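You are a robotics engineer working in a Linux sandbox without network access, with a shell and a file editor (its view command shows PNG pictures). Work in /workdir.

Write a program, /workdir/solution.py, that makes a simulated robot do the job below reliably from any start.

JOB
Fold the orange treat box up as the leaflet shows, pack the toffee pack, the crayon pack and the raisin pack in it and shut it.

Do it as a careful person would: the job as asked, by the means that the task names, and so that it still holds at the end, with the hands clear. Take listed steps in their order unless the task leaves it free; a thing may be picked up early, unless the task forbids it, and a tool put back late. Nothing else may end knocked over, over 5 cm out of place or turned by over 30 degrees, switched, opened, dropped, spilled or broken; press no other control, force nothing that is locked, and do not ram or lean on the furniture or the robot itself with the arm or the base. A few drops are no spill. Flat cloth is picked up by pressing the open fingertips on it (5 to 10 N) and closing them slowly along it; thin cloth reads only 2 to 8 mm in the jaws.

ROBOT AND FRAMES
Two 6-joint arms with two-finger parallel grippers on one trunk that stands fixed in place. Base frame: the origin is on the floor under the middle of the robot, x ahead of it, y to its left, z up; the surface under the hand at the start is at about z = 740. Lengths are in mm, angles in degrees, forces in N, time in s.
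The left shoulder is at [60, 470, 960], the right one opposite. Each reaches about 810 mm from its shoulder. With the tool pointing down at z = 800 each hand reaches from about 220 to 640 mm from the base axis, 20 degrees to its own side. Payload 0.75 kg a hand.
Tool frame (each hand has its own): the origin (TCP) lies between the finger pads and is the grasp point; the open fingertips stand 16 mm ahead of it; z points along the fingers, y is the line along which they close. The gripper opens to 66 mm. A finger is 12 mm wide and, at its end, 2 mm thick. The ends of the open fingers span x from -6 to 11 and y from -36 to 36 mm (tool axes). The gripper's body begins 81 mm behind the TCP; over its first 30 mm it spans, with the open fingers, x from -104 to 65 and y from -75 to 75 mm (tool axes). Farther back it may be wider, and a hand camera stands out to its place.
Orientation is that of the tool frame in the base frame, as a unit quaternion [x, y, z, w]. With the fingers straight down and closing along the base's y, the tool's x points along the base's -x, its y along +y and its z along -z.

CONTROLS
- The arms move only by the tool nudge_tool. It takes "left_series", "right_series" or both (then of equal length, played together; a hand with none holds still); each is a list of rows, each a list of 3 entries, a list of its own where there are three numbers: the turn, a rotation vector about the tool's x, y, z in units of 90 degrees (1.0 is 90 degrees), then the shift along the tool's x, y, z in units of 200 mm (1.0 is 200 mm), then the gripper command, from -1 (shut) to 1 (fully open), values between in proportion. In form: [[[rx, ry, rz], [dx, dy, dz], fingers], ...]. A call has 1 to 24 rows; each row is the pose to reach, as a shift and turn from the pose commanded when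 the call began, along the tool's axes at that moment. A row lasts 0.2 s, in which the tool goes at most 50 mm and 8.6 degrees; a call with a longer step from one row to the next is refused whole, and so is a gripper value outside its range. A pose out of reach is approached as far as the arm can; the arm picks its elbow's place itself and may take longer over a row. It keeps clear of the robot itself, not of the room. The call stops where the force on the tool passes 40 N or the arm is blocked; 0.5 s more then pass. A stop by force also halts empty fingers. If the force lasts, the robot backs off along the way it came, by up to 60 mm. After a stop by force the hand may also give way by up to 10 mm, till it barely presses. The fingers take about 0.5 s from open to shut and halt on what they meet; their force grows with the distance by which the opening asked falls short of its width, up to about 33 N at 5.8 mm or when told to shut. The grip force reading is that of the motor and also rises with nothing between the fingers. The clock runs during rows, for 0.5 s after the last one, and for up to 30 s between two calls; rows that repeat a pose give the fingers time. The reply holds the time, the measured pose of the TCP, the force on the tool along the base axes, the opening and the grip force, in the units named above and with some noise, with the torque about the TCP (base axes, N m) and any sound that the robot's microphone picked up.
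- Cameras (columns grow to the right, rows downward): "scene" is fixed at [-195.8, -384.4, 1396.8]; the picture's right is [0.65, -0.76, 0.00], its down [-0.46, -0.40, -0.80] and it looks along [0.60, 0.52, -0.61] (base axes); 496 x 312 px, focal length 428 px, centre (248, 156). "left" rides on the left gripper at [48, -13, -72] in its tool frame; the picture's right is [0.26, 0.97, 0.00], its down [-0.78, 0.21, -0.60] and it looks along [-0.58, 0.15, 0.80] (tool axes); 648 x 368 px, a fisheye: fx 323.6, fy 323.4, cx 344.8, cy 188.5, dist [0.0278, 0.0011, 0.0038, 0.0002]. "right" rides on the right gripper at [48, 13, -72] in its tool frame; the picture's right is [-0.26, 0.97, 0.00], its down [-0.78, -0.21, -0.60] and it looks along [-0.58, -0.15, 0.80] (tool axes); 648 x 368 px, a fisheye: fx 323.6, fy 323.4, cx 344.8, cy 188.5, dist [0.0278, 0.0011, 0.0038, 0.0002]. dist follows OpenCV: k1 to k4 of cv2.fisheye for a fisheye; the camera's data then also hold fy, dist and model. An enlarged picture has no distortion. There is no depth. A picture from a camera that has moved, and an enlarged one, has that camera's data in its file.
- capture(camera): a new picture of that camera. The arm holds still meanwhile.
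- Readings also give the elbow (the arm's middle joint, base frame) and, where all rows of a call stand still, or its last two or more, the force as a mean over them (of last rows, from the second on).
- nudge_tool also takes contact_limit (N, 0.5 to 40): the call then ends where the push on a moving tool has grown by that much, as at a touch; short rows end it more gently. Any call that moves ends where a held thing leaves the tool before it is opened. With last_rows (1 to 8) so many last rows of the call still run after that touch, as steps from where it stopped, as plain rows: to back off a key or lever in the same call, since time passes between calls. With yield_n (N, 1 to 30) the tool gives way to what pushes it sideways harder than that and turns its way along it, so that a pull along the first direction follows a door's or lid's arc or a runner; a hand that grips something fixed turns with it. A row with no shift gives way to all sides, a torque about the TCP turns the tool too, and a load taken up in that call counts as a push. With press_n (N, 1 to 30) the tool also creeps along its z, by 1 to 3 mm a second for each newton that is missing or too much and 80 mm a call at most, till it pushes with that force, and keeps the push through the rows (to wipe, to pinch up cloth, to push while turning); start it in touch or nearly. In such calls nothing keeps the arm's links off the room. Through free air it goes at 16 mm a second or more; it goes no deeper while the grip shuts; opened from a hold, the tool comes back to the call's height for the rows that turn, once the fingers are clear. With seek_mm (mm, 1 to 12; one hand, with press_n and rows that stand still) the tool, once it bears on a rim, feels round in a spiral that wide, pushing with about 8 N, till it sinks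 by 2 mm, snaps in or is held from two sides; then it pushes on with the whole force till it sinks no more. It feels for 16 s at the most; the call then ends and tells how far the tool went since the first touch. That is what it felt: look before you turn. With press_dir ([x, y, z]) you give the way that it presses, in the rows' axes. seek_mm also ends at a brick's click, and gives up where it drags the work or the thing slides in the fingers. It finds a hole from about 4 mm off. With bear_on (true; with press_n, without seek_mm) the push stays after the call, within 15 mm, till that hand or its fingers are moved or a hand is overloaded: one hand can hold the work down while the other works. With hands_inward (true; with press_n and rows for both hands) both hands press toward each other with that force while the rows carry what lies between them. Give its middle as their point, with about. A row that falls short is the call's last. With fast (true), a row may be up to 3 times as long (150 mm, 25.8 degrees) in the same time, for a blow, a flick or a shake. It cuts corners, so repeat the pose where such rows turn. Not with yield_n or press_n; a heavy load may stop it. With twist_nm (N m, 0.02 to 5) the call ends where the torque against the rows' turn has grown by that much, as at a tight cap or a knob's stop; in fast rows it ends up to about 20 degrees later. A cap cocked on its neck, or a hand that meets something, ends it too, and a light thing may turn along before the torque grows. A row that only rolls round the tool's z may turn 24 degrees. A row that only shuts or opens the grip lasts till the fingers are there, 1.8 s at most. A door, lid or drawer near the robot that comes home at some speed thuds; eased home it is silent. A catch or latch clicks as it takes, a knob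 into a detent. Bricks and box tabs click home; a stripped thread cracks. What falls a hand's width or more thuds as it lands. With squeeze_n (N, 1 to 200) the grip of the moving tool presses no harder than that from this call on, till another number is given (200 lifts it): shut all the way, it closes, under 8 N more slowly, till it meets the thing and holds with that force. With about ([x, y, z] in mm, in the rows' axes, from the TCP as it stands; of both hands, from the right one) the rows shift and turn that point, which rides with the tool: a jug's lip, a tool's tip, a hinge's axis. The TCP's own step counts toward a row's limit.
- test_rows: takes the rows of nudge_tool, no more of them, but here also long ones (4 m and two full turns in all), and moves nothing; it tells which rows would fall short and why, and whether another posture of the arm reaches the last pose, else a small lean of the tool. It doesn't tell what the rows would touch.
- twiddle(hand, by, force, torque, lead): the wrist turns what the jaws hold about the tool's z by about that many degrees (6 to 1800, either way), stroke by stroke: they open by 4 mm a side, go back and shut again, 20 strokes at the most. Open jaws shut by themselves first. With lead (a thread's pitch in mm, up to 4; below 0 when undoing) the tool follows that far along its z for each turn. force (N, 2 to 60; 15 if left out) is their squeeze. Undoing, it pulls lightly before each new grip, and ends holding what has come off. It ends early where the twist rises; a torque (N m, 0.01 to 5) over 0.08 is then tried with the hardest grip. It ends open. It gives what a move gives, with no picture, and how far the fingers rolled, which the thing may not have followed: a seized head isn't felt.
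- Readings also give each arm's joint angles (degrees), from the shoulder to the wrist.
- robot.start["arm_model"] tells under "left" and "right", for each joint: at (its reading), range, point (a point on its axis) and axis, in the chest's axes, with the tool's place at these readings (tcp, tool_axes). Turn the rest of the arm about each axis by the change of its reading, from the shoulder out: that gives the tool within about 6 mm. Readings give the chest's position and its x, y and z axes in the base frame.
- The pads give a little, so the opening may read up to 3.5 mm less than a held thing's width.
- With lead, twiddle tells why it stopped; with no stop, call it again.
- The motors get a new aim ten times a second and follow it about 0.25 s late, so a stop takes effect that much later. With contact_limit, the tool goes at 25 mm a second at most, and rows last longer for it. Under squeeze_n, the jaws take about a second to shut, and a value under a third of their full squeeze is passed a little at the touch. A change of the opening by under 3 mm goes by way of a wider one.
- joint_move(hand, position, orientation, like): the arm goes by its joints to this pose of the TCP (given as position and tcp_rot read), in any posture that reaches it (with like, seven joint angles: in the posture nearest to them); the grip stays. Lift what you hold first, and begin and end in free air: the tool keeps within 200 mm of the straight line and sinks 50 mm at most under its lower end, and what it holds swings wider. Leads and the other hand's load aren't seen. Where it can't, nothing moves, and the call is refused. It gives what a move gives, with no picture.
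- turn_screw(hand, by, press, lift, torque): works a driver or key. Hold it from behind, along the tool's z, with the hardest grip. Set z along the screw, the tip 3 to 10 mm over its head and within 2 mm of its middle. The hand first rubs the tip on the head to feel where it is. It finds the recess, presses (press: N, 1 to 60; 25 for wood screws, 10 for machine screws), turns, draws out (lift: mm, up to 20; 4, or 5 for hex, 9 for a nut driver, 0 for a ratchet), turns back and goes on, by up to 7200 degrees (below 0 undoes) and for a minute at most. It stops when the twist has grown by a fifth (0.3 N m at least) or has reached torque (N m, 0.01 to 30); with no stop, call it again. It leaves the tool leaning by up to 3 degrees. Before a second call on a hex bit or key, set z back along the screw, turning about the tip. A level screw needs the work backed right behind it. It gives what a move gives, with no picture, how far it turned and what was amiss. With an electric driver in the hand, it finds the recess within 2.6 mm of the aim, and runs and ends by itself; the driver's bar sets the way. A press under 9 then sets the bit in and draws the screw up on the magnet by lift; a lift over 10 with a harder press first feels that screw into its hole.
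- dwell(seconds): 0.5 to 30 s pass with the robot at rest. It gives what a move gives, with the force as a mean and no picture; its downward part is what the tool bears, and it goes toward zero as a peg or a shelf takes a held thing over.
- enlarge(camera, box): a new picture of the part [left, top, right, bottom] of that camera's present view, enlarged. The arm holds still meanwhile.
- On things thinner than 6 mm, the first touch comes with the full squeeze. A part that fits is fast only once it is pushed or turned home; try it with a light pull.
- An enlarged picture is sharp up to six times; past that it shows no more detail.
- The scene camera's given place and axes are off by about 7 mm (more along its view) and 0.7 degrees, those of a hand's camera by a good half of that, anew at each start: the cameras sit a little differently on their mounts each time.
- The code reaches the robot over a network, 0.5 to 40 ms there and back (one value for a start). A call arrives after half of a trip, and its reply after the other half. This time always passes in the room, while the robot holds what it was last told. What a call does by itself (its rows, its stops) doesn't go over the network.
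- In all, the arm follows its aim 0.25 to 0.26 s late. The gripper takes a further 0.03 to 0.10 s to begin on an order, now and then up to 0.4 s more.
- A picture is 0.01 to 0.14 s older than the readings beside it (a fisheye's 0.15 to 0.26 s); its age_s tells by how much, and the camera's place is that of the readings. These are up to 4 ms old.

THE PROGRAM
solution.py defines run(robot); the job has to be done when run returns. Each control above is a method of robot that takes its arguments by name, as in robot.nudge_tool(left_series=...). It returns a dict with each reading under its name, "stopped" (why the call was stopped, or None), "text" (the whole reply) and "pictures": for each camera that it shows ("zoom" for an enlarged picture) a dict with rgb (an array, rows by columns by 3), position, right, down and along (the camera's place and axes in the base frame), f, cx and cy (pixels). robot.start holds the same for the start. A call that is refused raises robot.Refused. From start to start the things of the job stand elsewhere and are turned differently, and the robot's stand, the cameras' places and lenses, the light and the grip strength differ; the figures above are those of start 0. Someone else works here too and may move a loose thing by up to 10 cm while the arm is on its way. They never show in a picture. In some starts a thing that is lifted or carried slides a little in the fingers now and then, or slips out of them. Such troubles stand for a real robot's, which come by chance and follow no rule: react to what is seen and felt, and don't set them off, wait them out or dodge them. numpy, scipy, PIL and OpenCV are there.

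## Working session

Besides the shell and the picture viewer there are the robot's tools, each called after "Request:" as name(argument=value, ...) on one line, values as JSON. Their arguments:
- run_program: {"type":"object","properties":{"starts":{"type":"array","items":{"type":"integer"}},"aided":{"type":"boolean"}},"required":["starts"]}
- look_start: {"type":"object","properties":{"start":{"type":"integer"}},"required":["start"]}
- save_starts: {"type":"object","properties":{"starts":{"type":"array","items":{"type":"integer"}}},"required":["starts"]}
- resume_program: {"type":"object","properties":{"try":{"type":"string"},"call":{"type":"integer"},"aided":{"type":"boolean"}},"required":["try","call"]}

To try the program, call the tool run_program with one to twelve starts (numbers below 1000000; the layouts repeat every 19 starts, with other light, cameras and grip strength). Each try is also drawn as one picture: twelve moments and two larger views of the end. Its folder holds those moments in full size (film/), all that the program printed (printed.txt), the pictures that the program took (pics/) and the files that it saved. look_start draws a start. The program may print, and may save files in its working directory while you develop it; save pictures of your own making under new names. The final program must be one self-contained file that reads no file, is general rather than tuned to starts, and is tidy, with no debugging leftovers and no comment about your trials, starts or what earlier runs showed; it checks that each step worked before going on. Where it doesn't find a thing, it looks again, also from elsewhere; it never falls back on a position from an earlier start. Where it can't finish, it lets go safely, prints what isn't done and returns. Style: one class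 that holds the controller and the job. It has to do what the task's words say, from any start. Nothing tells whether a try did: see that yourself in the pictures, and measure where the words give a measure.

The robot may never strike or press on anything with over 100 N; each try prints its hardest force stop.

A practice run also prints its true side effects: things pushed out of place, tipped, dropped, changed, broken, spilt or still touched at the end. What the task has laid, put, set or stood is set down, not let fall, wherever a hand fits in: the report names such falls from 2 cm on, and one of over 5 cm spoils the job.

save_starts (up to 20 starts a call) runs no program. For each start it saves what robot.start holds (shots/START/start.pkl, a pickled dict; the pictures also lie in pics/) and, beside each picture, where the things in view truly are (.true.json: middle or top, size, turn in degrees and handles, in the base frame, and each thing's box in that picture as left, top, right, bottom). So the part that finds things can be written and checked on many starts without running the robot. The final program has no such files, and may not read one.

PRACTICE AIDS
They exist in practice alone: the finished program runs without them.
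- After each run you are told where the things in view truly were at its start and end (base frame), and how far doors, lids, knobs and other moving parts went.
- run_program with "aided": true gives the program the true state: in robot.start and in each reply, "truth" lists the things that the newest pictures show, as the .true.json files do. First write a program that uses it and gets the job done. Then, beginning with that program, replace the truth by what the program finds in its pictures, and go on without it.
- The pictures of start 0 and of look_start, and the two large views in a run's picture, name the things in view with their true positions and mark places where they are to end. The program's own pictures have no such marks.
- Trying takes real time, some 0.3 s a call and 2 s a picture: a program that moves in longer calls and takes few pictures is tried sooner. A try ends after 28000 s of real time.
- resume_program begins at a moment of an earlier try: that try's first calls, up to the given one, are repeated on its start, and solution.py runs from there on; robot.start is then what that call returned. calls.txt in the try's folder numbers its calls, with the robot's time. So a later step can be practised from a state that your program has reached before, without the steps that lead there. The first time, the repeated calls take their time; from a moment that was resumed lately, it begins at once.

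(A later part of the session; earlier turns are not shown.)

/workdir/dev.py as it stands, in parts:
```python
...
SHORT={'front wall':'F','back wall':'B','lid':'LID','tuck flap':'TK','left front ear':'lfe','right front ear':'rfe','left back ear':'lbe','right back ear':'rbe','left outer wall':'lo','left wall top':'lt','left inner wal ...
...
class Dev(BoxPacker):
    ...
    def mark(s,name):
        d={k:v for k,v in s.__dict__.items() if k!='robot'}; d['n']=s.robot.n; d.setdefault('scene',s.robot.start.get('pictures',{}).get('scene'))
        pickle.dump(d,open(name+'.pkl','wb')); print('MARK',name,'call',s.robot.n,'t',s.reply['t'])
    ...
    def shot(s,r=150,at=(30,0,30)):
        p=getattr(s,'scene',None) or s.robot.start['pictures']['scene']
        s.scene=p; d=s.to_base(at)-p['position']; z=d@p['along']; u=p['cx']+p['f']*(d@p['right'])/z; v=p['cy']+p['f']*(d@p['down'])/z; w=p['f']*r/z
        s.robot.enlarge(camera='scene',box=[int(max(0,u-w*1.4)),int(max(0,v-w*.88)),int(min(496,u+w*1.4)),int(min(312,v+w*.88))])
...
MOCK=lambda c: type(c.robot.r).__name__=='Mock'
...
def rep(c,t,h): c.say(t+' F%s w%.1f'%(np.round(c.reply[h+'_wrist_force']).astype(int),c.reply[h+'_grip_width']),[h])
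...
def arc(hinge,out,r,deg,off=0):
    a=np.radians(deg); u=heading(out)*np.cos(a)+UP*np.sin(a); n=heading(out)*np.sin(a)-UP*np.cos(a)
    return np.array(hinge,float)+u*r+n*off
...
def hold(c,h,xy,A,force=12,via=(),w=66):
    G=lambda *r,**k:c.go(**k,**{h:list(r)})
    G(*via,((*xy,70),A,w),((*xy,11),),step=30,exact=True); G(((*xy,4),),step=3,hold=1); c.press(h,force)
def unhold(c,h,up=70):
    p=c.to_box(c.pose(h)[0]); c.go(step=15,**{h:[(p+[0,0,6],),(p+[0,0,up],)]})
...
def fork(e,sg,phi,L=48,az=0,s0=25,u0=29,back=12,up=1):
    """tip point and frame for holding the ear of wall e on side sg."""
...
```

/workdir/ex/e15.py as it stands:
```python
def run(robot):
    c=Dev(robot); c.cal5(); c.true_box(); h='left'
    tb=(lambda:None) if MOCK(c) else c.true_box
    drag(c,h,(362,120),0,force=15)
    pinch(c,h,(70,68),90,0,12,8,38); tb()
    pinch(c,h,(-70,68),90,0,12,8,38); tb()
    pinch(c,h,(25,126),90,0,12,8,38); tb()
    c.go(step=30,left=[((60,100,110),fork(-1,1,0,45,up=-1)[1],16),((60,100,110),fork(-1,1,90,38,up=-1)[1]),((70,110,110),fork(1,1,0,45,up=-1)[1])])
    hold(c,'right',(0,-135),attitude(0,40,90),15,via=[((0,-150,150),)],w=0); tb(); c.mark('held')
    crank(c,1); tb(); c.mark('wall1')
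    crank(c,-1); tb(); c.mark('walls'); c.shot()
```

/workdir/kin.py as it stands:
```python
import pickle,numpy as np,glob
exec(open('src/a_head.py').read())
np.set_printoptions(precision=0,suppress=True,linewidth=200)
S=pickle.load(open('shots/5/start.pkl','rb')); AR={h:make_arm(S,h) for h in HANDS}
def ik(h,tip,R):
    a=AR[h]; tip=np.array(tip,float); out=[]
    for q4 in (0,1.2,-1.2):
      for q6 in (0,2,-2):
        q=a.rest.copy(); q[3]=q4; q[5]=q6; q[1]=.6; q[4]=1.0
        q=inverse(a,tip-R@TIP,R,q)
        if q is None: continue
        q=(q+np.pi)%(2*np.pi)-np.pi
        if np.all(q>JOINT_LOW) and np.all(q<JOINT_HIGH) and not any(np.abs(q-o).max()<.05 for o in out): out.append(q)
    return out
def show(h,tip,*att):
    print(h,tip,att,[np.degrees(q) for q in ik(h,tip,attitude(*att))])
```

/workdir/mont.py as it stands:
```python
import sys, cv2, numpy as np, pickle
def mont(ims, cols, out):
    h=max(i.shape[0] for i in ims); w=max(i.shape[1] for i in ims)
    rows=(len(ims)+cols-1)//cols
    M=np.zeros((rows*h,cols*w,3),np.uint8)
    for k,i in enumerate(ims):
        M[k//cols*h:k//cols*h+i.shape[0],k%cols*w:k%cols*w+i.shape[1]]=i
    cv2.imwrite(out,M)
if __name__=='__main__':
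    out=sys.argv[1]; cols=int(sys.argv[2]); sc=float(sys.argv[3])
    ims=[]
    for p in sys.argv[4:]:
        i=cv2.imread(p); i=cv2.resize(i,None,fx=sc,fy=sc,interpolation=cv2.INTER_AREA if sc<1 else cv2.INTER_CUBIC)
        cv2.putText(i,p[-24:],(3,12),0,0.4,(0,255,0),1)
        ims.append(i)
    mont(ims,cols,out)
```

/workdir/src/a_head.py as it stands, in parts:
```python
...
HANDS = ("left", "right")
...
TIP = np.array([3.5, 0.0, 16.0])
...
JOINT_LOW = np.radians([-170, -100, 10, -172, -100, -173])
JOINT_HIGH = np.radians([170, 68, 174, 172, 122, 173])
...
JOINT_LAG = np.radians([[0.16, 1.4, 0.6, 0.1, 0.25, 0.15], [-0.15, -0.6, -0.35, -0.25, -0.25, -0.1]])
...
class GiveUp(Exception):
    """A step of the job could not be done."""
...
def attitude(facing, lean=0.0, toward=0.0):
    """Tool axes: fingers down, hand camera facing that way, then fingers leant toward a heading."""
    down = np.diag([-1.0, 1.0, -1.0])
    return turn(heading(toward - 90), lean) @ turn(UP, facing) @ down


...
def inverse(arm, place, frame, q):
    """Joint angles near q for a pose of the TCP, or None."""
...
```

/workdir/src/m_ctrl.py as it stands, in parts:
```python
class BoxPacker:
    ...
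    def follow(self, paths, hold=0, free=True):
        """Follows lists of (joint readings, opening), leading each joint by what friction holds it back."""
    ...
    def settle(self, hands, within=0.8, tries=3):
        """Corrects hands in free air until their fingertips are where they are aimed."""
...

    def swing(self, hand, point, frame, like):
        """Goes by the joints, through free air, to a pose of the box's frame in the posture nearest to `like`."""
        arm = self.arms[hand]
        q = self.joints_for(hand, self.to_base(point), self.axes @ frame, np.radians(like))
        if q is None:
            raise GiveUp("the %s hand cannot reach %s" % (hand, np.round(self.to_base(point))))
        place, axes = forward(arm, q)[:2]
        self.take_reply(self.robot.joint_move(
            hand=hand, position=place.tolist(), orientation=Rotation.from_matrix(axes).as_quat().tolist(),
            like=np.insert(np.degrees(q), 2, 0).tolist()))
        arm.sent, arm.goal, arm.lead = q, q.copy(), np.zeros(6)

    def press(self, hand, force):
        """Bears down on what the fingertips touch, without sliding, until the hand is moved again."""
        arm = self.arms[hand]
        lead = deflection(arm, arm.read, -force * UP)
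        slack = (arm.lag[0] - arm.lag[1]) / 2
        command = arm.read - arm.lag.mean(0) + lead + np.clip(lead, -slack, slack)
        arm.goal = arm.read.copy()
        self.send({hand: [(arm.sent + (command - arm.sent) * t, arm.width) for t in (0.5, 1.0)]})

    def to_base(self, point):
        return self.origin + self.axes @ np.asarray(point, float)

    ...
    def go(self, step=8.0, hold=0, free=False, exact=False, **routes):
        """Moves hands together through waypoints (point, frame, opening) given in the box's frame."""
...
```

Request:
run_program(starts=[5], aided=true)

```text
start 5: the program ran to its end; ended at 130 s after 72 calls; force stops 0; side effects: treat box right roll is still touched; picture: runs/033_start5/film.png
truly, at the start (base frame, mm): orange treat box middle [399.0, 89.0, 741.0], turned -88.0 degrees; toffee pack middle [337.0, -168.0, 749.0], turned -99.0 degrees; orange treat box inside top [403.0, 89.0, 743.0], turned -88.0 degrees; crayon pack middle [540.0, -110.0, 748.0], turned -93.0 degrees; raisin pack middle [519.0, -186.0, 749.0], turned -90.0 degrees; orange treat box back wall middle [475.0, 91.0, 741.0], turned to -0.0 degrees (shut 90.0, open 0.0); orange treat box front wall middle [323.0, 86.0, 741.0], turned to 0.0 degrees (shut 90.0, open 0.0); orange treat box left outer wall middle [395.0, 197.0, 741.0], turned to -0.0 degrees (shut 90.0, open 0.0); orange treat box left back ear middle [470.0, 193.0, 741.0], turned to 0.0 degrees (shut 90.0, open 0.0); orange treat box left front ear middle [321.0, 188.0, 741.0], turned to -0.0 degrees (shut 90.0, open 0.0); orange treat box left wall top middle [394.0, 224.0, 741.0], turned to -0.0 degrees (shut 90.0, open 0.0); orange treat box right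 outer wall middle [403.0, -19.0, 741.0], turned to -0.0 degrees (shut 90.0, open 0.0); orange treat box left inner wall middle [393.0, 251.0, 741.0], turned to 0.0 degrees (shut 90.0, open 0.0); orange treat box right back ear middle [477.0, -11.0, 741.0], turned to 0.0 degrees (shut 90.0, open 0.0); orange treat box right front ear middle [328.0, -16.0, 741.0], turned to -0.0 degrees (shut 90.0, open 0.0); orange treat box lid middle [549.0, 94.0, 741.0], turned to -0.0 degrees (shut 90.0, open 0.0)
truly, at the end (base frame, mm): orange treat box middle [388.0, 83.0, 742.0], turned -83.0 degrees; toffee pack middle [337.0, -168.0, 749.0], turned -99.0 degrees; orange treat box inside top [392.0, 83.0, 743.0], turned -83.0 degrees; crayon pack middle [540.0, -110.0, 748.0], turned -93.0 degrees; raisin pack middle [519.0, -186.0, 749.0], turned -90.0 degrees; orange treat box right wall top middle [405.0, -52.0, 741.0], turned to -0.1 degrees (shut 90.0, open 0.0); orange treat box right inner wall middle [409.0, -79.0, 742.0], turned to 2.0 degrees (shut 90.0, open 0.0); orange treat box right outer wall middle [402.0, -24.0, 742.0], turned to -0.9 degrees (shut 90.0, open 0.0); orange treat box right back ear middle [459.0, -11.0, 764.0], turned to -1.0 degrees (shut 90.0, open 0.0); orange treat box right front ear middle [343.0, -26.0, 764.0], turned to -5.7 degrees (shut 90.0, open 0.0); orange treat box left front ear middle [319.0, 177.0, 764.0], turned to 1.5 degrees (shut 90.0, open 0.0); orange treat box right lid wing middle [479.0, 5.0, 838.0], turned to 0.4 degrees (shut 90.0, open 0.0); orange treat box left inner wall middle [366.0, 243.0, 749.0], turned to 16.0 degrees (shut 90.0, open 0.0); orange treat box left lid wing middle [455.0, 182.0, 837.0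], turned to 0.3 degrees (shut 90.0, open 0.0); orange treat box left wall top middle [370.0, 217.0, 742.0], turned to 0.7 degrees (shut 90.0, open 0.0); orange treat box left outer wall middle [373.0, 190.0, 742.0], turned to 0.5 degrees (shut 90.0, open 0.0)
truly, parts that move: orange treat box back wall turns from 90 (shut) to 0 (open) degrees: -0 at the start, -0.1 to 80.2 on the way, 73.5 at the end; orange treat box front wall turns from 90 (shut) to 0 (open) degrees: 0 at the start, 0 to 144.4 on the way, 78 at the end; orange treat box left outer wall turns from 90 (shut) to 0 (open) degrees: -0 at the start, -0.3 to 2.7 on the way, 0.5 at the end; orange treat box left back ear turns from 90 (shut) to 0 (open) degrees: 0 at the start, -39.4 to 45.2 on the way, 1.7 at the end; orange treat box left front ear turns from 90 (shut) to 0 (open) degrees: -0 at the start, -38 to 47.6 on the way, 1.5 at the end; orange treat box left wall top turns from 90 (shut) to 0 (open) degrees: -0 at the start, -0 to 6.1 on the way, 0.7 at the end; orange treat box right outer wall turns from 90 (shut) to 0 (open) degrees: -0 at the start, -11.7 to 2.1 on the way, -0.9 at the end; orange treat box left inner wall turns from 90 (shut) to 0 (open) degrees: 0 at the start, -0.1 to 41.2 on the way, 16 at the end
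.] 0 t0 
5 dragged F[ 5 -6  8] w65.6 L[ 0.7 21.3  4. ] e[1.  1.6 1. ] box[10. -8.  1.] 1 t0 
6 up F[ 0  1 -2] w65.9 L[-0.6 18.  53.6] e[-0.3 -1.8  0.6] box[ 9. -8.  1.] 1 t0 
14 squeeze F[-2  4 14] w57.6 L[70.4 98.5  2.6] e[0.4 2.  0.4] box[0. 0. 2.] 0 t0 
15 tilted F[-2 13 22] w53.8 L[70.9 85.8 20.3] e[ 0.9 -3.5 -1.4] box[ 5. -9.  2.] 3 t0 lbe=45
17 away F[ 3 -2 -1] w65.6 L[70.4 99.7 71.3] e[ 0.4  1.3 -1.4] box[  5. -11.   2.] 3 t0 lbe=19
23 squeeze F[-1  5 15] w57.3 L[-69.   98.9   2.6] e[1.  2.4 0.4] box[-1.  1.  2.] 0 t0 lbe=19
24 tilted F[ 0 13 23] w53.1 L[-68.1  87.5  21.3] e[ 1.9 -1.8 -0.4] box[ 2. -0.  2.] 2 t0 lfe=48 lbe=19
26 away F[ 2 -5 -1] w65.9 L[-67.5  96.8  75. ] e[ 2.5 -1.6  2.2] box[ 2. -2.  2.] 2 t0 lfe=20 lbe=19
33 squeeze F[-4  6 18] w58.6 L[ 26.  157.9   2.5] e[1.  3.4 0.3] box[0. 1. 2.] -0 t0 lfe=20 lbe=19
34 tilted F[-1 12 24] w54.7 L[ 26.2 145.2  20.9] e[ 1.2 -2.1 -0.7] box[ 6. -5.  2.] 2 t0 lfe=20 lbe=19 lt=6 li=41
36 away F[ 4 -2  0] w65.6 L[ 25.5 156.3  74.6] e[ 0.5 -0.2  1.8] box[ 5. -8.  2.] 2 t0 lfe=20 lbe=19 li=16
MARK held call 44 t 68.9
50 in F[-3  2  1] w16.6 L[77.6 94.1 16.3] e[ 1.1  0.1 -1.2] box[-0. -1.  2.] 0 t1 lbe=32 li=16
51 grip F[ 2 -2  1] w1.9 L[77.2 91.9 14.3] e[ 0.7 -0.2 -1.2] box[-1. -1.  2.] 0 t0 lbe=44 li=16
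52 to 60 F[ 7 -3  0] w7.0 L[60.5 94.4 30.8] e[10.  -2.7  9.3] box[-4. -1.  5.] 1 t2 B=29 lbe=40 li=16 LID~29
53 to 120 F[-3 -2  2] w2.6 L[53.  93.6 25.8] e[ 0.5 -3.5  4.3] box[ 0. -3.  5.] -1 t3 lbe=-33 lo=3 li=16 ro=-12 rt=7 B~112 LID~112
54 to 170 F[6 0 7] w5.8 L[40.9 90.5 24.6] e[10.5 -1.7  7.3] box[ 1. -3.  5.] -1 t2 lbe=-39 rbe=-8 li=16 ro=-10 rt=6 B~142 LID~142
57 off F[-2  0 -2] w29.8 L[ 68.4 129.  128.4] e[0.7 0.1 0.6] box[ 0. -3.  2.] -1 t0 li=16 B~73
MARK wall1 call 57 t 97.2
64 in F[-1  3  3] w16.0 L[-76.1  93.5  16.6] e[ 0.4 -0.5 -0.9] box[0. 0. 3.] 0 t0 lfe=32 li=16 B~74 LID~74
65 grip F[-3  5  2] w1.9 L[-75.6  91.8  15.3] e[ 0.9 -0.2 -0.2] box[0. 0. 2.] 0 t0 lfe=44 li=16 B~73 LID~74
66 to 60 F[-5  2  0] w6.4 L[-54.9  93.8  24.8] e[-4.4 -3.3  3.3] box[ 4. -2.  3.] -1 t1 F=35 lfe=42 li=16 B~73
67 to 120 F[ 0 -2 -4] w2.2 L[-49.6  97.2  22.6] e[ 1.8 -1.6  2.6] box[ 4. -2.  6.] -1 t1 F=116 lfe=-26 li=16 ro=-7 rt=5 B~73
68 to 170 F[-14  12  14] w6.1 L[-40.2  93.   19.8] e[-7.8  0.4  2.6] box[ 5. -3.  4.] -1 t2 F=144 lfe=-38 rfe=-13 li=16 ro=-8 rt=5 B~73
71 off F[ 0  1 -2] w29.8 L[-46.9 128.5 131.9] e[ 1.7 -0.   3.8] box[ 7. -3.  2.] -2 t0 rfe=-6 li=16 B~73 F~78 LID~74
MARK walls call 71 t 129.6
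```

```bash
cd /workdir && cat >> dev.py <<'E'
def ang(c,k,d):
    t=c.robot.T.get('orange treat box '+{v:k for k,v in SHORT.items()}[k]); return d if MOCK(c) or not t else t['now']
def ear(c,e,sg,phi,top=170,r=33,s=11):
    h=HANDS[sg<0]; G=lambda *r,**k:c.go(**k,**{h:list(r)})
    tw=-sg*(65 if e>0 else 105); A=attitude(tw-sg*90,42,tw)
    p=np.radians(phi); hh=np.array([e*np.cos(p),0,np.sin(p)]); n=np.array([-e*np.sin(p),0,np.cos(p)]); Y=np.array([0,sg,0.])
    def P(a,more=0):
        a=np.radians(a); u=Y*np.cos(a)+n*np.sin(a); o=Y*np.sin(a)-n*np.cos(a)
        q=np.array([e*51.5,sg*80,1.5])+s*hh+r*u+o*(1.5+5.5*abs(o@A[:,0])+2*abs(o@A[:,1])+more); q[2]=max(q[2],16); return q
    q=P(0,14); G((q*[1,0,0]+[0,sg*140,110],A,0),(q*[1,0,0]+[0,sg*150,50],),step=30)
    G((q,),step=15,exact=True)
    for lo,hi in ((0,90),(100,140),(150,top)):
        G(*[(P(a),) for a in range(lo,hi+1,10)],step=8,hold=1); rep(c,'ear %d'%hi,h)
    G(*[(P(a),) for a in range(160,59,-20)],step=12); G((P(60)+[0,sg*25,50],),(P(60)+[0,sg*30,100],),step=20); rep(c,'off',h)
E
cat > ex/e16.py <<'E'
def run(robot):
    c=Dev(robot,state='/workdir/runs/033_start5/walls.pkl'); h='left'
    tb=(lambda:None) if MOCK(c) else c.true_box
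    c.go(step=30,left=[((-40,125,130),fork(1,1,80,38,up=-1)[1],0),((-50,125,130),fork(1,1,20,42,up=-1)[1],0)])
    ear(c,-1,1,78); tb()
    c.go(step=30,left=[((10,150,120),)])
    ear(c,1,1,74); tb(); c.mark('lears')
    unhold(c,'right',60); c.go(step=30,right=[((0,-150,110),)])
    hold(c,'left',(0,118),attitude(180,30,-90),15,w=0); tb()
    c.go(step=30,right=[((-30,-150,120),attitude(90,40,90)),((-40,-150,120),attitude(180,40,90))])
    ear(c,-1,-1,78); tb()
    c.go(step=30,right=[((10,-150,120),)])
    ear(c,1,-1,74); tb(); c.mark('ears'); c.shot()
E
./b ex/e16.py && python3 mock.py 5 | grep -v "^[0-9]"
```

```text
MARK lears call 91 t 34.2Traceback (most recent call last):
  File "/workdir/mock.py", line 50, in <module>
    G['run'](m)
    ~~~~~~~~^^^
  File "/workdir/solution.py", line 451, in run
    hold(c,'left',(0,118),attitude(180,30,-90),15,w=0); tb()
    ~~~~^^^^^^^^^^^^^^^^^^^^^^^^^^^^^^^^^^^^^^^^^^^^^^
  File "/workdir/solution.py", line 390, in hold
    G(*via,((*xy,70),A,w),((*xy,11),),step=30,exact=True); G(((*xy,4),),step=3,hold=1); c.press(h,force)
    ~^^^^^^^^^^^^^^^^^^^^^^^^^^^^^^^^^^^^^^^^^^^^^^^^^^^^
  File "/workdir/solution.py", line 389, in <lambda>
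    G=lambda *r,**k:c.go(**k,**{h:list(r)})
                    ~~~~^^^^^^^^^^^^^^^^^^^
  File "/workdir/solution.py", line 295, in go
    paths[hand] = self.plan(hand, poses, step)
                  ~~~~~~~~~^^^^^^^^^^^^^^^^^^^
  File "/workdir/solution.py", line 246, in plan
    raise GiveUp("the %s hand cannot reach %s" % (hand, np.round(to_tip)))
<run_path>.GiveUp: the left hand cannot reach [374. 200. 810.]
```

```bash
cd /workdir && sed -i "s/attitude(180,30,-90),15/attitude(165,42,-105),15/" ex/e16.py && ./b ex/e16.py && python3 mock.py 5 2>&1| grep -v "^[0-9]" | tail
```

```text
    ~~~~~~~~^^^
  File "/workdir/solution.py", line 452, in run
    c.go(step=30,right=[((-30,-150,120),attitude(90,40,90)),((-40,-150,120),attitude(180,40,90))])
    ~~~~^^^^^^^^^^^^^^^^^^^^^^^^^^^^^^^^^^^^^^^^^^^^^^^^^^^^^^^^^^^^^^^^^^^^^^^^^^^^^^^^^^^^^^^^^^
  File "/workdir/solution.py", line 295, in go
    paths[hand] = self.plan(hand, poses, step)
                  ~~~~~~~~~^^^^^^^^^^^^^^^^^^^
  File "/workdir/solution.py", line 246, in plan
    raise GiveUp("the %s hand cannot reach %s" % (hand, np.round(to_tip)))
<run_path>.GiveUp: the right hand cannot reach [367. -71. 860.]
```

```bash
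cd /workdir && python3 - <<'E'
s=open('src/m_ctrl.py').read()
a=s.index('    def swing('); b=s.index('    def press(')
s=s[:a]+'''    def posture(self, hand, tip, frame):
        """Joint readings for a pose with the wrist not flipped, or None."""
        arm = self.arms[hand]
        for roll, twist in ((0, 0), (1.4, 0), (-1.4, 0), (0, 2), (0, -2), (1.4, 2), (1.4, -2), (-1.4, 2), (-1.4, -2)):
            q = inverse(arm, tip - frame @ TIP, frame, np.array([arm.rest[0], 0.6, 1.6, roll, 1.0, twist]))
            if q is not None:
                q = (q - arm.offset + np.pi) % (2 * np.pi) - np.pi
                if q[4] > 0 and np.all(q > JOINT_LOW) and np.all(q < JOINT_HIGH):
                    return q
        return None

    def travel(self, hand, point, frame, width=None):
        """Goes by the joints, through free air, to a pose of the box's frame."""
        arm = self.arms[hand]
        q = self.posture(hand, self.to_base(point), self.axes @ frame)
        if q is None:
            raise GiveUp("the %s hand cannot reach %s" % (hand, np.round(self.to_base(point))))
        parts = 1 + int(np.abs(q - arm.goal).max() / 0.13)
        width = arm.width if width is None else width
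        self.follow({hand: [(arm.goal + (q - arm.goal) * (k + 1) / parts, width) for k in range(parts)]})

'''+s[b:]
open('src/m_ctrl.py','w').write(s)
s=open('ex/e16.py').read()
s=s.replace("c.go(step=30,right=[((-30,-150,120),attitude(90,40,90)),((-40,-150,120),attitude(180,40,90))])","c.travel('right',(-40,-150,120),attitude(195,42,105))")
open('ex/e16.py','w').write(s)
E
./b ex/e16.py && python3 mock.py 5 2>&1| grep -v "^[0-9]" | tail
```

```text
               ~^^^^^^^^^^^^^^^^^^^^^^^^^^^^^^^^^^^^^^^^^^^^^^^^^^^^^^^^^^^^^^^^^^^
  File "/workdir/solution.py", line 441, in <lambda>
    h=HANDS[sg<0]; G=lambda *r,**k:c.go(**k,**{h:list(r)})
                                   ~~~~^^^^^^^^^^^^^^^^^^^
  File "/workdir/solution.py", line 304, in go
    paths[hand] = self.plan(hand, poses, step)
                  ~~~~~~~~~^^^^^^^^^^^^^^^^^^^
  File "/workdir/solution.py", line 246, in plan
    raise GiveUp("the %s hand cannot reach %s" % (hand, np.round(to_tip)))
<run_path>.GiveUp: the right hand cannot reach [479. -47. 850.]
```

```bash
cd /workdir && python3 - <<'E'
exec(open('kin.py').read())
for tip in [(330,-30,760),(450,-30,760),(479,-47,850),(430,50,760),(350,50,760)]:
    for tw in (65,50,35,90,105):
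        show('right',tip,tw+90,42,tw)
    print()
E
```

```text
right (330, -30, 760) (155, 42, 65) [array([ 57.,  34., 115., -29., -12., -68.]), array([ 57.,  34., 115., 151.,  12., 112.])]
right (330, -30, 760) (140, 42, 50) [array([  62.,   34.,  114., -139.,   13.,   59.]), array([  62.,   34.,  114.,   41.,  -13., -121.])]
right (330, -30, 760) (125, 42, 35) [array([ 67.,  36., 111., -99.,  21.,  35.]), array([  67.,   36.,  111.,   81.,  -21., -145.])]
right (330, -30, 760) (180, 42, 90) [array([ 48.,  36., 109.,  88.,  27., 149.])]
right (330, -30, 760) (195, 42, 105) [array([ 45.,  40., 101.,  70.,  38., 152.])]

right (450, -30, 760) (155, 42, 65) [array([  44.,   43.,   95., -101.,  -14.,   -5.])]
right (450, -30, 760) (140, 42, 50) [array([ 48.,  42.,  97., -72.,  -1., -19.]), array([ 48.,  42.,  97., 108.,   1., 161.])]
right (450, -30, 760) (125, 42, 35) [array([ 53.,  43.,  95., -80.,  12.,   4.])]
right (450, -30, 760) (180, 42, 90) [array([ 37.,  48.,  84.,  62.,  37., 170.]), array([  37.,   48.,   84., -118.,  -37.,  -10.])]
right (450, -30, 760) (195, 42, 105) [array([ 35.,  53.,  73.,  53.,  52., 167.]), array([  35.,   53.,   73., -127.,  -52.,  -13.])]

right (479, -47, 850) (155, 42, 65) [array([  40.,   33.,   91.,   46.,   23., -153.])]
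right (479, -47, 850) (140, 42, 50) [array([  44.,   31.,   94.,   17.,   13., -111.]), array([  44.,   31.,   94., -163.,  -13.,   69.])]
right (479, -47, 850) (125, 42, 35) [array([ 49.,  32.,  93., -35.,  17., -46.]), array([ 49.,  32.,  93., 145., -17., 134.])]
right (479, -47, 850) (180, 42, 90) []
right (479, -47, 850) (195, 42, 105) []

right (430, 50, 760) (155, 42, 65) [array([  52.,   49.,   81.,   44.,   12., -143.])]
right (430, 50, 760) (140, 42, 50) [array([ 56.,  49.,  81., -28.,   9., -58.]), array([ 56.,  49.,  81., 152.,  -9., 122.])]
right (430, 50, 760) (125, 42, 35) [array([ 60.,  51.,  77., -53.,  21., -19.])]
right (430, 50, 760) (180, 42, 90) []
right (430, 50, 760) (195, 42, 105) [array([  43.,   60.,   58., -131.,  -51.,   -0.])]

right (350, 50, 760) (155, 42, 65) [array([  60.,   43.,   94.,   74.,    3., -168.]), array([  60.,   43.,   94., -106.,   -3.,   12.])]
right (350, 50, 760) (140, 42, 50) [array([ 65.,  43.,  93., -76.,  10.,  -3.])]
right (350, 50, 760) (125, 42, 35) [array([ 69.,  45.,  88., -68.,  24.,   3.])]
right (350, 50, 760) (180, 42, 90) [array([  53.,   46.,   88., -113.,  -26.,   -5.])]
right (350, 50, 760) (195, 42, 105) [array([ 50.,  49.,  80.,  59.,  40., 171.]), array([  50.,   49.,   80., -121.,  -40.,   -9.])]
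```

```bash
cd /workdir && cat > ex/e16.py <<'E'
def run(robot):
    c=Dev(robot,state='/workdir/runs/033_start5/walls.pkl'); h='left'
    tb=(lambda:None) if MOCK(c) else c.true_box
    c.go(step=30,left=[((-40,125,130),fork(1,1,80,38,up=-1)[1],0),((-50,125,130),fork(1,1,20,42,up=-1)[1],0)])
    ear(c,-1,1,78); tb()
    c.go(step=30,left=[((10,150,120),)])
    ear(c,1,1,74); tb(); c.mark('lears'); c.shot()
E
./b ex/e16.py && python3 mock.py 5 2>&1| grep -v "^[0-9]" | tail
```

```text
MARK lears call 91 t 34.2
mock ok t=34 calls=20 pics=1
left [ 18.   4. 117.  48.  17.  66.] [ 40.  34. 137. 128.  53. 165.]
```

Request:
resume_program(try="033_start5", call=71, aided=true)

```text
start 5: the program ran to its end; ended at 167 s after 23 calls; force stops 0; side effects: treat box right roll is still touched; picture: runs/034_start5/film.png
truly, at the start (base frame, mm): orange treat box middle [399.0, 89.0, 741.0], turned -88.0 degrees; toffee pack middle [337.0, -168.0, 749.0], turned -99.0 degrees; orange treat box inside top [403.0, 89.0, 743.0], turned -88.0 degrees; crayon pack middle [540.0, -110.0, 748.0], turned -93.0 degrees; raisin pack middle [519.0, -186.0, 749.0], turned -90.0 degrees; orange treat box back wall middle [475.0, 91.0, 741.0], turned to -0.0 degrees (shut 90.0, open 0.0); orange treat box front wall middle [323.0, 86.0, 741.0], turned to 0.0 degrees (shut 90.0, open 0.0); orange treat box left outer wall middle [395.0, 197.0, 741.0], turned to -0.0 degrees (shut 90.0, open 0.0); orange treat box left back ear middle [470.0, 193.0, 741.0], turned to 0.0 degrees (shut 90.0, open 0.0); orange treat box left front ear middle [321.0, 188.0, 741.0], turned to -0.0 degrees (shut 90.0, open 0.0); orange treat box left wall top middle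 [394.0, 224.0, 741.0], turned to -0.0 degrees (shut 90.0, open 0.0); orange treat box right outer wall middle [403.0, -19.0, 741.0], turned to -0.0 degrees (shut 90.0, open 0.0); orange treat box left inner wall middle [393.0, 251.0, 741.0], turned to 0.0 degrees (shut 90.0, open 0.0); orange treat box right back ear middle [477.0, -11.0, 741.0], turned to 0.0 degrees (shut 90.0, open 0.0); orange treat box right front ear middle [328.0, -16.0, 741.0], turned to -0.0 degrees (shut 90.0, open 0.0); orange treat box lid middle [549.0, 94.0, 741.0], turned to -0.0 degrees (shut 90.0, open 0.0)
truly, at the end (base frame, mm): orange treat box middle [400.0, 82.0, 742.0], turned -87.0 degrees; toffee pack middle [337.0, -168.0, 749.0], turned -99.0 degrees; orange treat box inside top [404.0, 82.0, 743.0], turned -87.0 degrees; crayon pack middle [540.0, -110.0, 748.0], turned -93.0 degrees; raisin pack middle [519.0, -186.0, 749.0], turned -90.0 degrees; orange treat box right wall top middle [406.0, -54.0, 741.0], turned to -0.7 degrees (shut 90.0, open 0.0); orange treat box right inner wall middle [408.0, -81.0, 742.0], turned to 1.9 degrees (shut 90.0, open 0.0); orange treat box right outer wall middle [405.0, -26.0, 741.0], turned to -0.1 degrees (shut 90.0, open 0.0); orange treat box right back ear middle [470.0, -17.0, 760.0], turned to -1.0 degrees (shut 90.0, open 0.0); orange treat box right front ear middle [342.0, -23.0, 762.0], turned to -5.7 degrees (shut 90.0, open 0.0); orange treat box left back ear middle [445.0, 174.0, 772.0], turned to 62.7 degrees (shut 90.0, open 0.0); orange treat box left inner wall middle [393.0, 244.0, 749.0], turned to 16.0 degrees (shut 90.0, open 0.0); orange treat box left front ear middle [356.0, 163.0, 771.0], turned to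 80.8 degrees (shut 90.0, open 0.0); orange treat box left wall top middle [394.0, 218.0, 742.0], turned to 0.7 degrees (shut 90.0, open 0.0); orange treat box left lid wing middle [506.0, 176.0, 823.0], turned to 0.3 degrees (shut 90.0, open 0.0); orange treat box left outer wall middle [395.0, 190.0, 742.0], turned to 0.7 degrees (shut 90.0, open 0.0)
truly, parts that move: orange treat box back wall turns from 90 (shut) to 0 (open) degrees: -0 at the start, -0.1 to 80.2 on the way, 48.6 at the end; orange treat box front wall turns from 90 (shut) to 0 (open) degrees: 0 at the start, 0 to 144.4 on the way, 68.9 at the end; orange treat box left outer wall turns from 90 (shut) to 0 (open) degrees: -0 at the start, -0.3 to 2.7 on the way, 0.7 at the end; orange treat box left back ear turns from 90 (shut) to 0 (open) degrees: 0 at the start, -39.4 to 117.7 on the way, 62.7 at the end; orange treat box left front ear turns from 90 (shut) to 0 (open) degrees: -0 at the start, -38 to 157.7 on the way, 80.8 at the end; orange treat box left wall top turns from 90 (shut) to 0 (open) degrees: -0 at the start, -0 to 6.1 on the way, 0.7 at the end; orange treat box right outer wall turns from 90 (shut) to 0 (open) degrees: -0 at the start, -11.7 to 2.1 on the way, -0.1 at the end; orange treat box left inner wall turns from 90 (shut) to 0 (open) degrees: 0 at the start, -0.1 to 41.2 on the way, 16 at the end
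78 ear 90 F[-1  3  2] w0.0 L[-21.6  83.9  17.2] e[-0.1 -0.5 -2. ] box[0. 0. 2.] 0 t0 F=79 lfe=89 rfe=-6 li=16 B~73
79 ear 140 F[-2  3  3] w0.0 L[-27.9  58.2  16.5] e[ 1.  -0.1 -1. ] box[0. 0. 2.] 0 t0 F=77 lfe=135 rfe=-6 li=16 B~73
80 ear 170 F[ 4 -2 -2] w0.0 L[-37.9  47.8  18. ] e[ 3.8 -0.9  2. ] box[0. 0. 2.] 0 t0 F=72 lfe=158 rfe=-6 li=16 B~73
82 off F[-1  0 -2] w0.0 L[-26.5 133.3 119.7] e[2.5 1.2 2.2] box[0. 0. 2.] 0 t0 lfe=81 rfe=-6 li=16 B~73 F~72 LID~74
89 ear 90 F[-2  2  2] w0.0 L[ 6.8 75.4 17. ] e[-16.   -9.8  -4.2] box[-0. -2.  2.] 1 t0 B=70 lfe=81 rfe=-6 lbe=94 li=16 F~72
90 ear 140 F[-2  4  3] w0.0 L[13.2 46.2 16.3] e[-17.4 -11.5  -2.6] box[-1. -2.  2.] 1 t0 F=69 B=55 lfe=102 rfe=-6 lbe=116
91 ear 170 F[-8 -2  7] w0.0 L[35.9 41.6 18.9] e[-7.2 -7.   2.9] box[12. -2.  2.] -4 t0 F=69 B=49 lfe=102 rfe=-6 lbe=118
93 off F[-1  0 -1] w0.0 L[ 29.4 132.4 120.7] e[-1.  -0.1  1.7] box[12. -2.  2.] -4 t0 lfe=81 rfe=-6 lbe=63 li=16 B~54 F~67 LID~55
MARK lears call 93 t 167.1
```

```bash
cd /workdir && ls runs/034_start5/film && python3 - <<'E'
import cv2,glob
from mont import mont
f=sorted(glob.glob('runs/034_start5/film/*'))[-5:]
print(cv2.imread(f[0]).shape)
ims=[cv2.imread(p) for p in f]
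h,w=ims[0].shape[:2]
mont([cv2.resize(i[int(h*.35):,int(w*.25):int(w*.75)],None,fx=1.3,fy=1.3,interpolation=cv2.INTER_CUBIC) for i in ims],3,'v/a.png')
E
cat runs/034_start5/calls.txt | tail -12
```

```text
00_0s.png
01_11s.png
02_27s.png
03_40s.png
04_51s.png
05_64s.png
06_81s.png
07_95s.png
08_110s.png
09_126s.png
10_150s.png
11_167s.png
(400, 640, 3)
83 150.0 s nudge_tool
84 152.6 s nudge_tool
85 154.1 s nudge_tool
86 155.1 s nudge_tool
87 156.0 s nudge_tool
88 156.9 s nudge_tool
89 159.9 s nudge_tool
90 161.7 s nudge_tool
91 163.0 s nudge_tool
92 165.4 s nudge_tool
93 167.1 s nudge_tool
94 167.2 s enlarge
```

View /workdir/v/a.png

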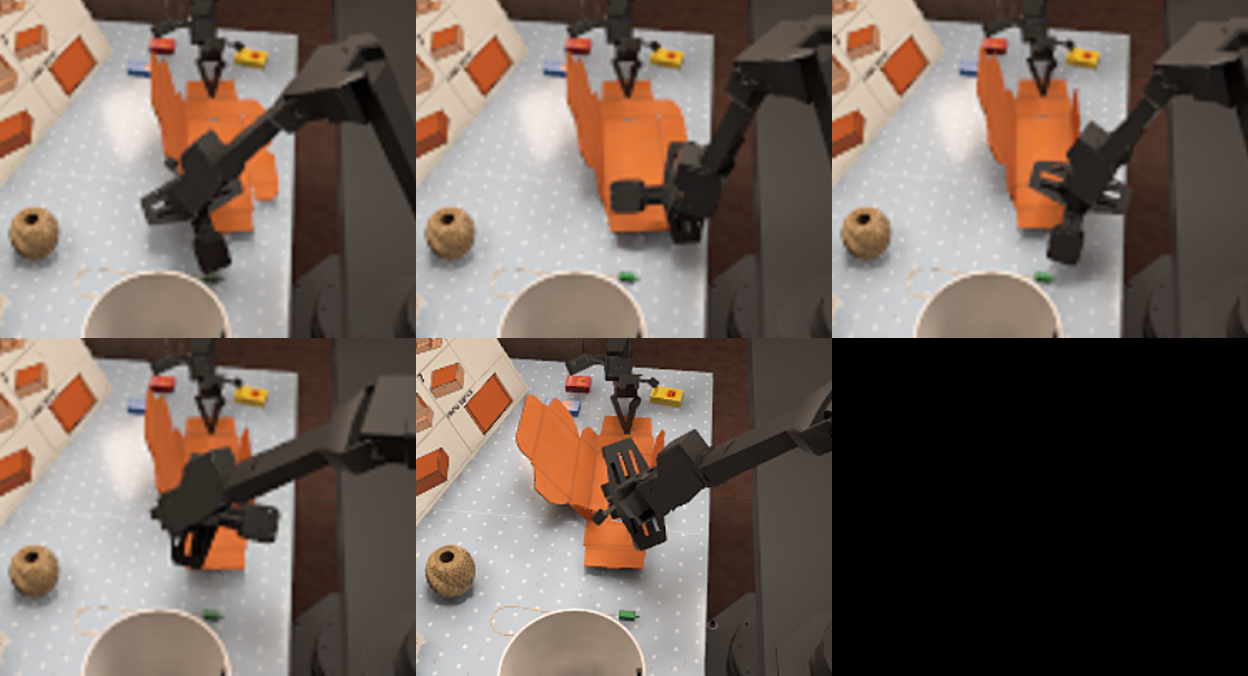

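```bash
cd /workdir
cat > ex/e17.py <<'E'
def run(robot):
    c=Dev(robot,state='/workdir/runs/034_start5/lears.pkl'); h='left'; c.arms[h].lag=JOINT_LAG.copy()
    G=lambda *r,**k:c.go(**k,left=list(r))
    c.travel(h,(-40,60,130),attitude(0,25,-45))
    P=(-51.5,20,1.5); W=lambda a,off:arc(P,180,38,a,off)
    G(((-90,20,80),),(W(60,10),),step=20)
    for top in (85,100,115):
        G(*[(W(a,7),) for a in range(70,top+1,5)],step=6,hold=2); rep(c,'in %d'%top,h)
        G(*[(W(a,7),) for a in range(top,49,-10)],step=8,hold=3); rep(c,'rest',h)
    G(((-90,20,80),),((-20,20,80),attitude(0,0,0)),((-20,20,36),),step=20)
    for low in (60,45):
        G(*[(W(a,-8),) for a in range(100,low-1,-5)],step=6,hold=2); rep(c,'out %d'%low,h)
        G((W(110,-8),),step=8,hold=3); rep(c,'rest',h)
    G(((-20,20,80),),((-100,20,80),attitude(0,25,-45)),(W(40,10),),step=20)
    for top in (90,110):
        G(*[(W(a,7),) for a in range(50,top+1,5)],step=6,hold=2); rep(c,'in %d'%top,h)
        G(*[(W(a,7),) for a in range(top,39,-10)],step=8,hold=3); rep(c,'rest',h)
E
./b ex/e17.py && python3 mock.py 5 2>&1| grep -v "^[0-9]" | tail
```

```text
mock ok t=52 calls=19 pics=0
left [ 30.   8.  81. -39.  13.  53.] [ 63.  40. 131.  74.  63. 160.]
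```

Request:
resume_program(try="034_start5", call=93, aided=true)

```text
start 5: the program ran to its end; ended at 220 s after 19 calls; force stops 0; side effects: treat box right roll is still touched; picture: runs/035_start5/film.png
truly, at the start (base frame, mm): orange treat box middle [399.0, 89.0, 741.0], turned -88.0 degrees; toffee pack middle [337.0, -168.0, 749.0], turned -99.0 degrees; orange treat box inside top [403.0, 89.0, 743.0], turned -88.0 degrees; crayon pack middle [540.0, -110.0, 748.0], turned -93.0 degrees; raisin pack middle [519.0, -186.0, 749.0], turned -90.0 degrees; orange treat box back wall middle [475.0, 91.0, 741.0], turned to -0.0 degrees (shut 90.0, open 0.0); orange treat box front wall middle [323.0, 86.0, 741.0], turned to 0.0 degrees (shut 90.0, open 0.0); orange treat box left outer wall middle [395.0, 197.0, 741.0], turned to -0.0 degrees (shut 90.0, open 0.0); orange treat box left back ear middle [470.0, 193.0, 741.0], turned to 0.0 degrees (shut 90.0, open 0.0); orange treat box left front ear middle [321.0, 188.0, 741.0], turned to -0.0 degrees (shut 90.0, open 0.0); orange treat box left wall top middle [394.0, 224.0, 741.0], turned to -0.0 degrees (shut 90.0, open 0.0); orange treat box right outer wall middle [403.0, -19.0, 741.0], turned to -0.0 degrees (shut 90.0, open 0.0); orange treat box left inner wall middle [393.0, 251.0, 741.0], turned to 0.0 degrees (shut 90.0, open 0.0); orange treat box right back ear middle [477.0, -11.0, 741.0], turned to 0.0 degrees (shut 90.0, open 0.0); orange treat box right front ear middle [328.0, -16.0, 741.0], turned to -0.0 degrees (shut 90.0, open 0.0); orange treat box lid middle [549.0, 94.0, 741.0], turned to -0.0 degrees (shut 90.0, open 0.0)
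truly, at the end (base frame, mm): orange treat box middle [413.0, 80.0, 742.0], turned -92.0 degrees; toffee pack middle [337.0, -168.0, 749.0], turned -99.0 degrees; orange treat box inside top [417.0, 80.0, 743.0], turned -92.0 degrees; crayon pack middle [540.0, -110.0, 748.0], turned -93.0 degrees; raisin pack middle [519.0, -186.0, 749.0], turned -90.0 degrees; orange treat box right wall top middle [408.0, -56.0, 741.0], turned to -0.7 degrees (shut 90.0, open 0.0); orange treat box right inner wall middle [407.0, -83.0, 742.0], turned to 1.8 degrees (shut 90.0, open 0.0); orange treat box right outer wall middle [409.0, -28.0, 741.0], turned to -0.1 degrees (shut 90.0, open 0.0); orange treat box front wall middle [356.0, 82.0, 765.0], turned to 78.1 degrees (shut 90.0, open 0.0); orange treat box right front ear middle [351.0, -20.0, 764.0], turned to -5.2 degrees (shut 90.0, open 0.0); orange treat box right back ear middle [474.0, -24.0, 760.0], turned to -1.0 degrees (shut 90.0, open 0.0); orange treat box left front ear middle [381.0, 165.0, 769.0], turned to 80.7 degrees (shut 90.0, open 0.0); orange treat box right lid wing middle [518.0, -13.0, 824.0], turned to 0.4 degrees (shut 90.0, open 0.0); orange treat box left outer wall middle [417.0, 188.0, 742.0], turned to 0.0 degrees (shut 90.0, open 0.0); orange treat box back wall middle [478.0, 78.0, 762.0], turned to 55.1 degrees (shut 90.0, open 0.0); orange treat box left wall top middle [418.0, 216.0, 742.0], turned to 0.6 degrees (shut 90.0, open 0.0)
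truly, parts that move: orange treat box back wall turns from 90 (shut) to 0 (open) degrees: -0 at the start, -0 to 70.1 on the way, 55.1 at the end; orange treat box front wall turns from 90 (shut) to 0 (open) degrees: 0 at the start, 0 to 92.9 on the way, 78.1 at the end; orange treat box left outer wall turns from 90 (shut) to 0 (open) degrees: -0 at the start, -0 to 1.8 on the way, 0 at the end; orange treat box left back ear turns from 90 (shut) to 0 (open) degrees: 0 at the start, -6.3 to 117.7 on the way, 62.5 at the end; orange treat box left front ear turns from 90 (shut) to 0 (open) degrees: -0 at the start, -0 to 157.7 on the way, 80.7 at the end; orange treat box left wall top turns from 90 (shut) to 0 (open) degrees: -0 at the start, -0 to 0.7 on the way, 0.6 at the end; orange treat box right outer wall turns from 90 (shut) to 0 (open) degrees: -0 at the start, -6.7 to -0 on the way, -0.1 at the end; orange treat box left inner wall turns from 90 (shut) to 0 (open) degrees: 0 at the start, 0 to 16 on the way, 16 at the end
97 in 85 F[-3  1  1] w0.0 L[-61.5  19.7  40.8] e[ 0.3 -0.3  2.1] box[0. 0. 2.] -0 t0 F=87 B=54 lfe=81 rfe=-6 lbe=63 LID~55
98 rest F[-5  7 15] w0.0 L[-75.6  20.4  35.6] e[3.5 0.4 7. ] box[0. 0. 1.] -0 t0 F=69 lfe=81 rfe=-6 lbe=63 B~54 LID~55
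99 in 100 F[-6  2  1] w0.0 L[-55.8  17.4  41.8] e[-4.  -2.6  1.7] box[ 2. -0.  2.] -1 t0 F=93 B=55 lfe=81 rfe=-6 lbe=63 LID~55
100 rest F[-4  5  8] w0.0 L[-79.8  18.9  32.8] e[ 1.4 -1.1  6.6] box[ 2. -0.  2.] -1 t0 F=62 lfe=81 rfe=-6 lbe=63 B~55 LID~55
101 in 115 F[-6  3  1] w0.0 L[-45.3  18.   40.2] e[-3.5 -2.   1.3] box[11. -2.  2.] -5 t0 F=93 B=55 lfe=81 rfe=-6 lbe=63 LID~55
102 rest F[0 0 0] w0.0 L[-76.4  18.9  31.6] e[ 2.6 -1.1  3. ] box[12. -2.  2.] -5 t0 F=78 lfe=81 rfe=-6 lbe=63 B~55 LID~55
104 out 60 F[ 4 -4 -1] w0.0 L[-61.4  19.   40.8] e[ 2.2 -1.   2.3] box[12. -2.  2.] -5 t0 F=52 B=55 lfe=81 rfe=-6 lbe=63 LID~55
105 rest F[-3  3  0] w0.0 L[-28.9  19.1  37.4] e[ 2.  -0.9  2.9] box[12. -2.  2.] -5 t0 F=61 B=55 lfe=81 rfe=-6 lbe=63
106 out 45 F[ 3 -3 -2] w0.0 L[-70.9  18.6  37.4] e[ 1.9 -1.4  3.3] box[12. -2.  2.] -5 t0 F=44 B=55 lfe=81 rfe=-5 lbe=63 LID~55
107 rest F[-8  8 18] w0.0 L[-30.   14.1  50.9] e[ 1.  -5.9 16.4] box[13. -3.  1.] -5 t0 F=93 B=55 lfe=81 rfe=-5 lbe=62 LID~55
109 in 90 F[-1  3  1] w0.0 L[-57.1  18.8  42.3] e[ 1.4 -1.2  2.8] box[13. -3.  2.] -5 t0 F=78 B=55 lfe=81 rfe=-5 lbe=62 LID~55
110 rest F[ 0 -1  1] w0.0 L[-83.8  19.1  24.1] e[ 1.3 -0.9  3.5] box[13. -3.  2.] -5 t0 F=78 B=55 lfe=81 rfe=-5 LID~55
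111 in 110 F[-3  4  1] w0.0 L[-45.1  18.3  41.4] e[ 0.  -1.7  1.8] box[13. -3.  2.] -5 t0 F=90 B=55 lfe=81 rfe=-5 lbe=62 LID~55
112 rest F[ 1 -1  1] w0.0 L[-82.8  18.9  23.3] e[ 2.3 -1.1  2.7] box[13. -3.  2.] -5 t0 F=78 B=55 lfe=81 rfe=-5 LID~55
```

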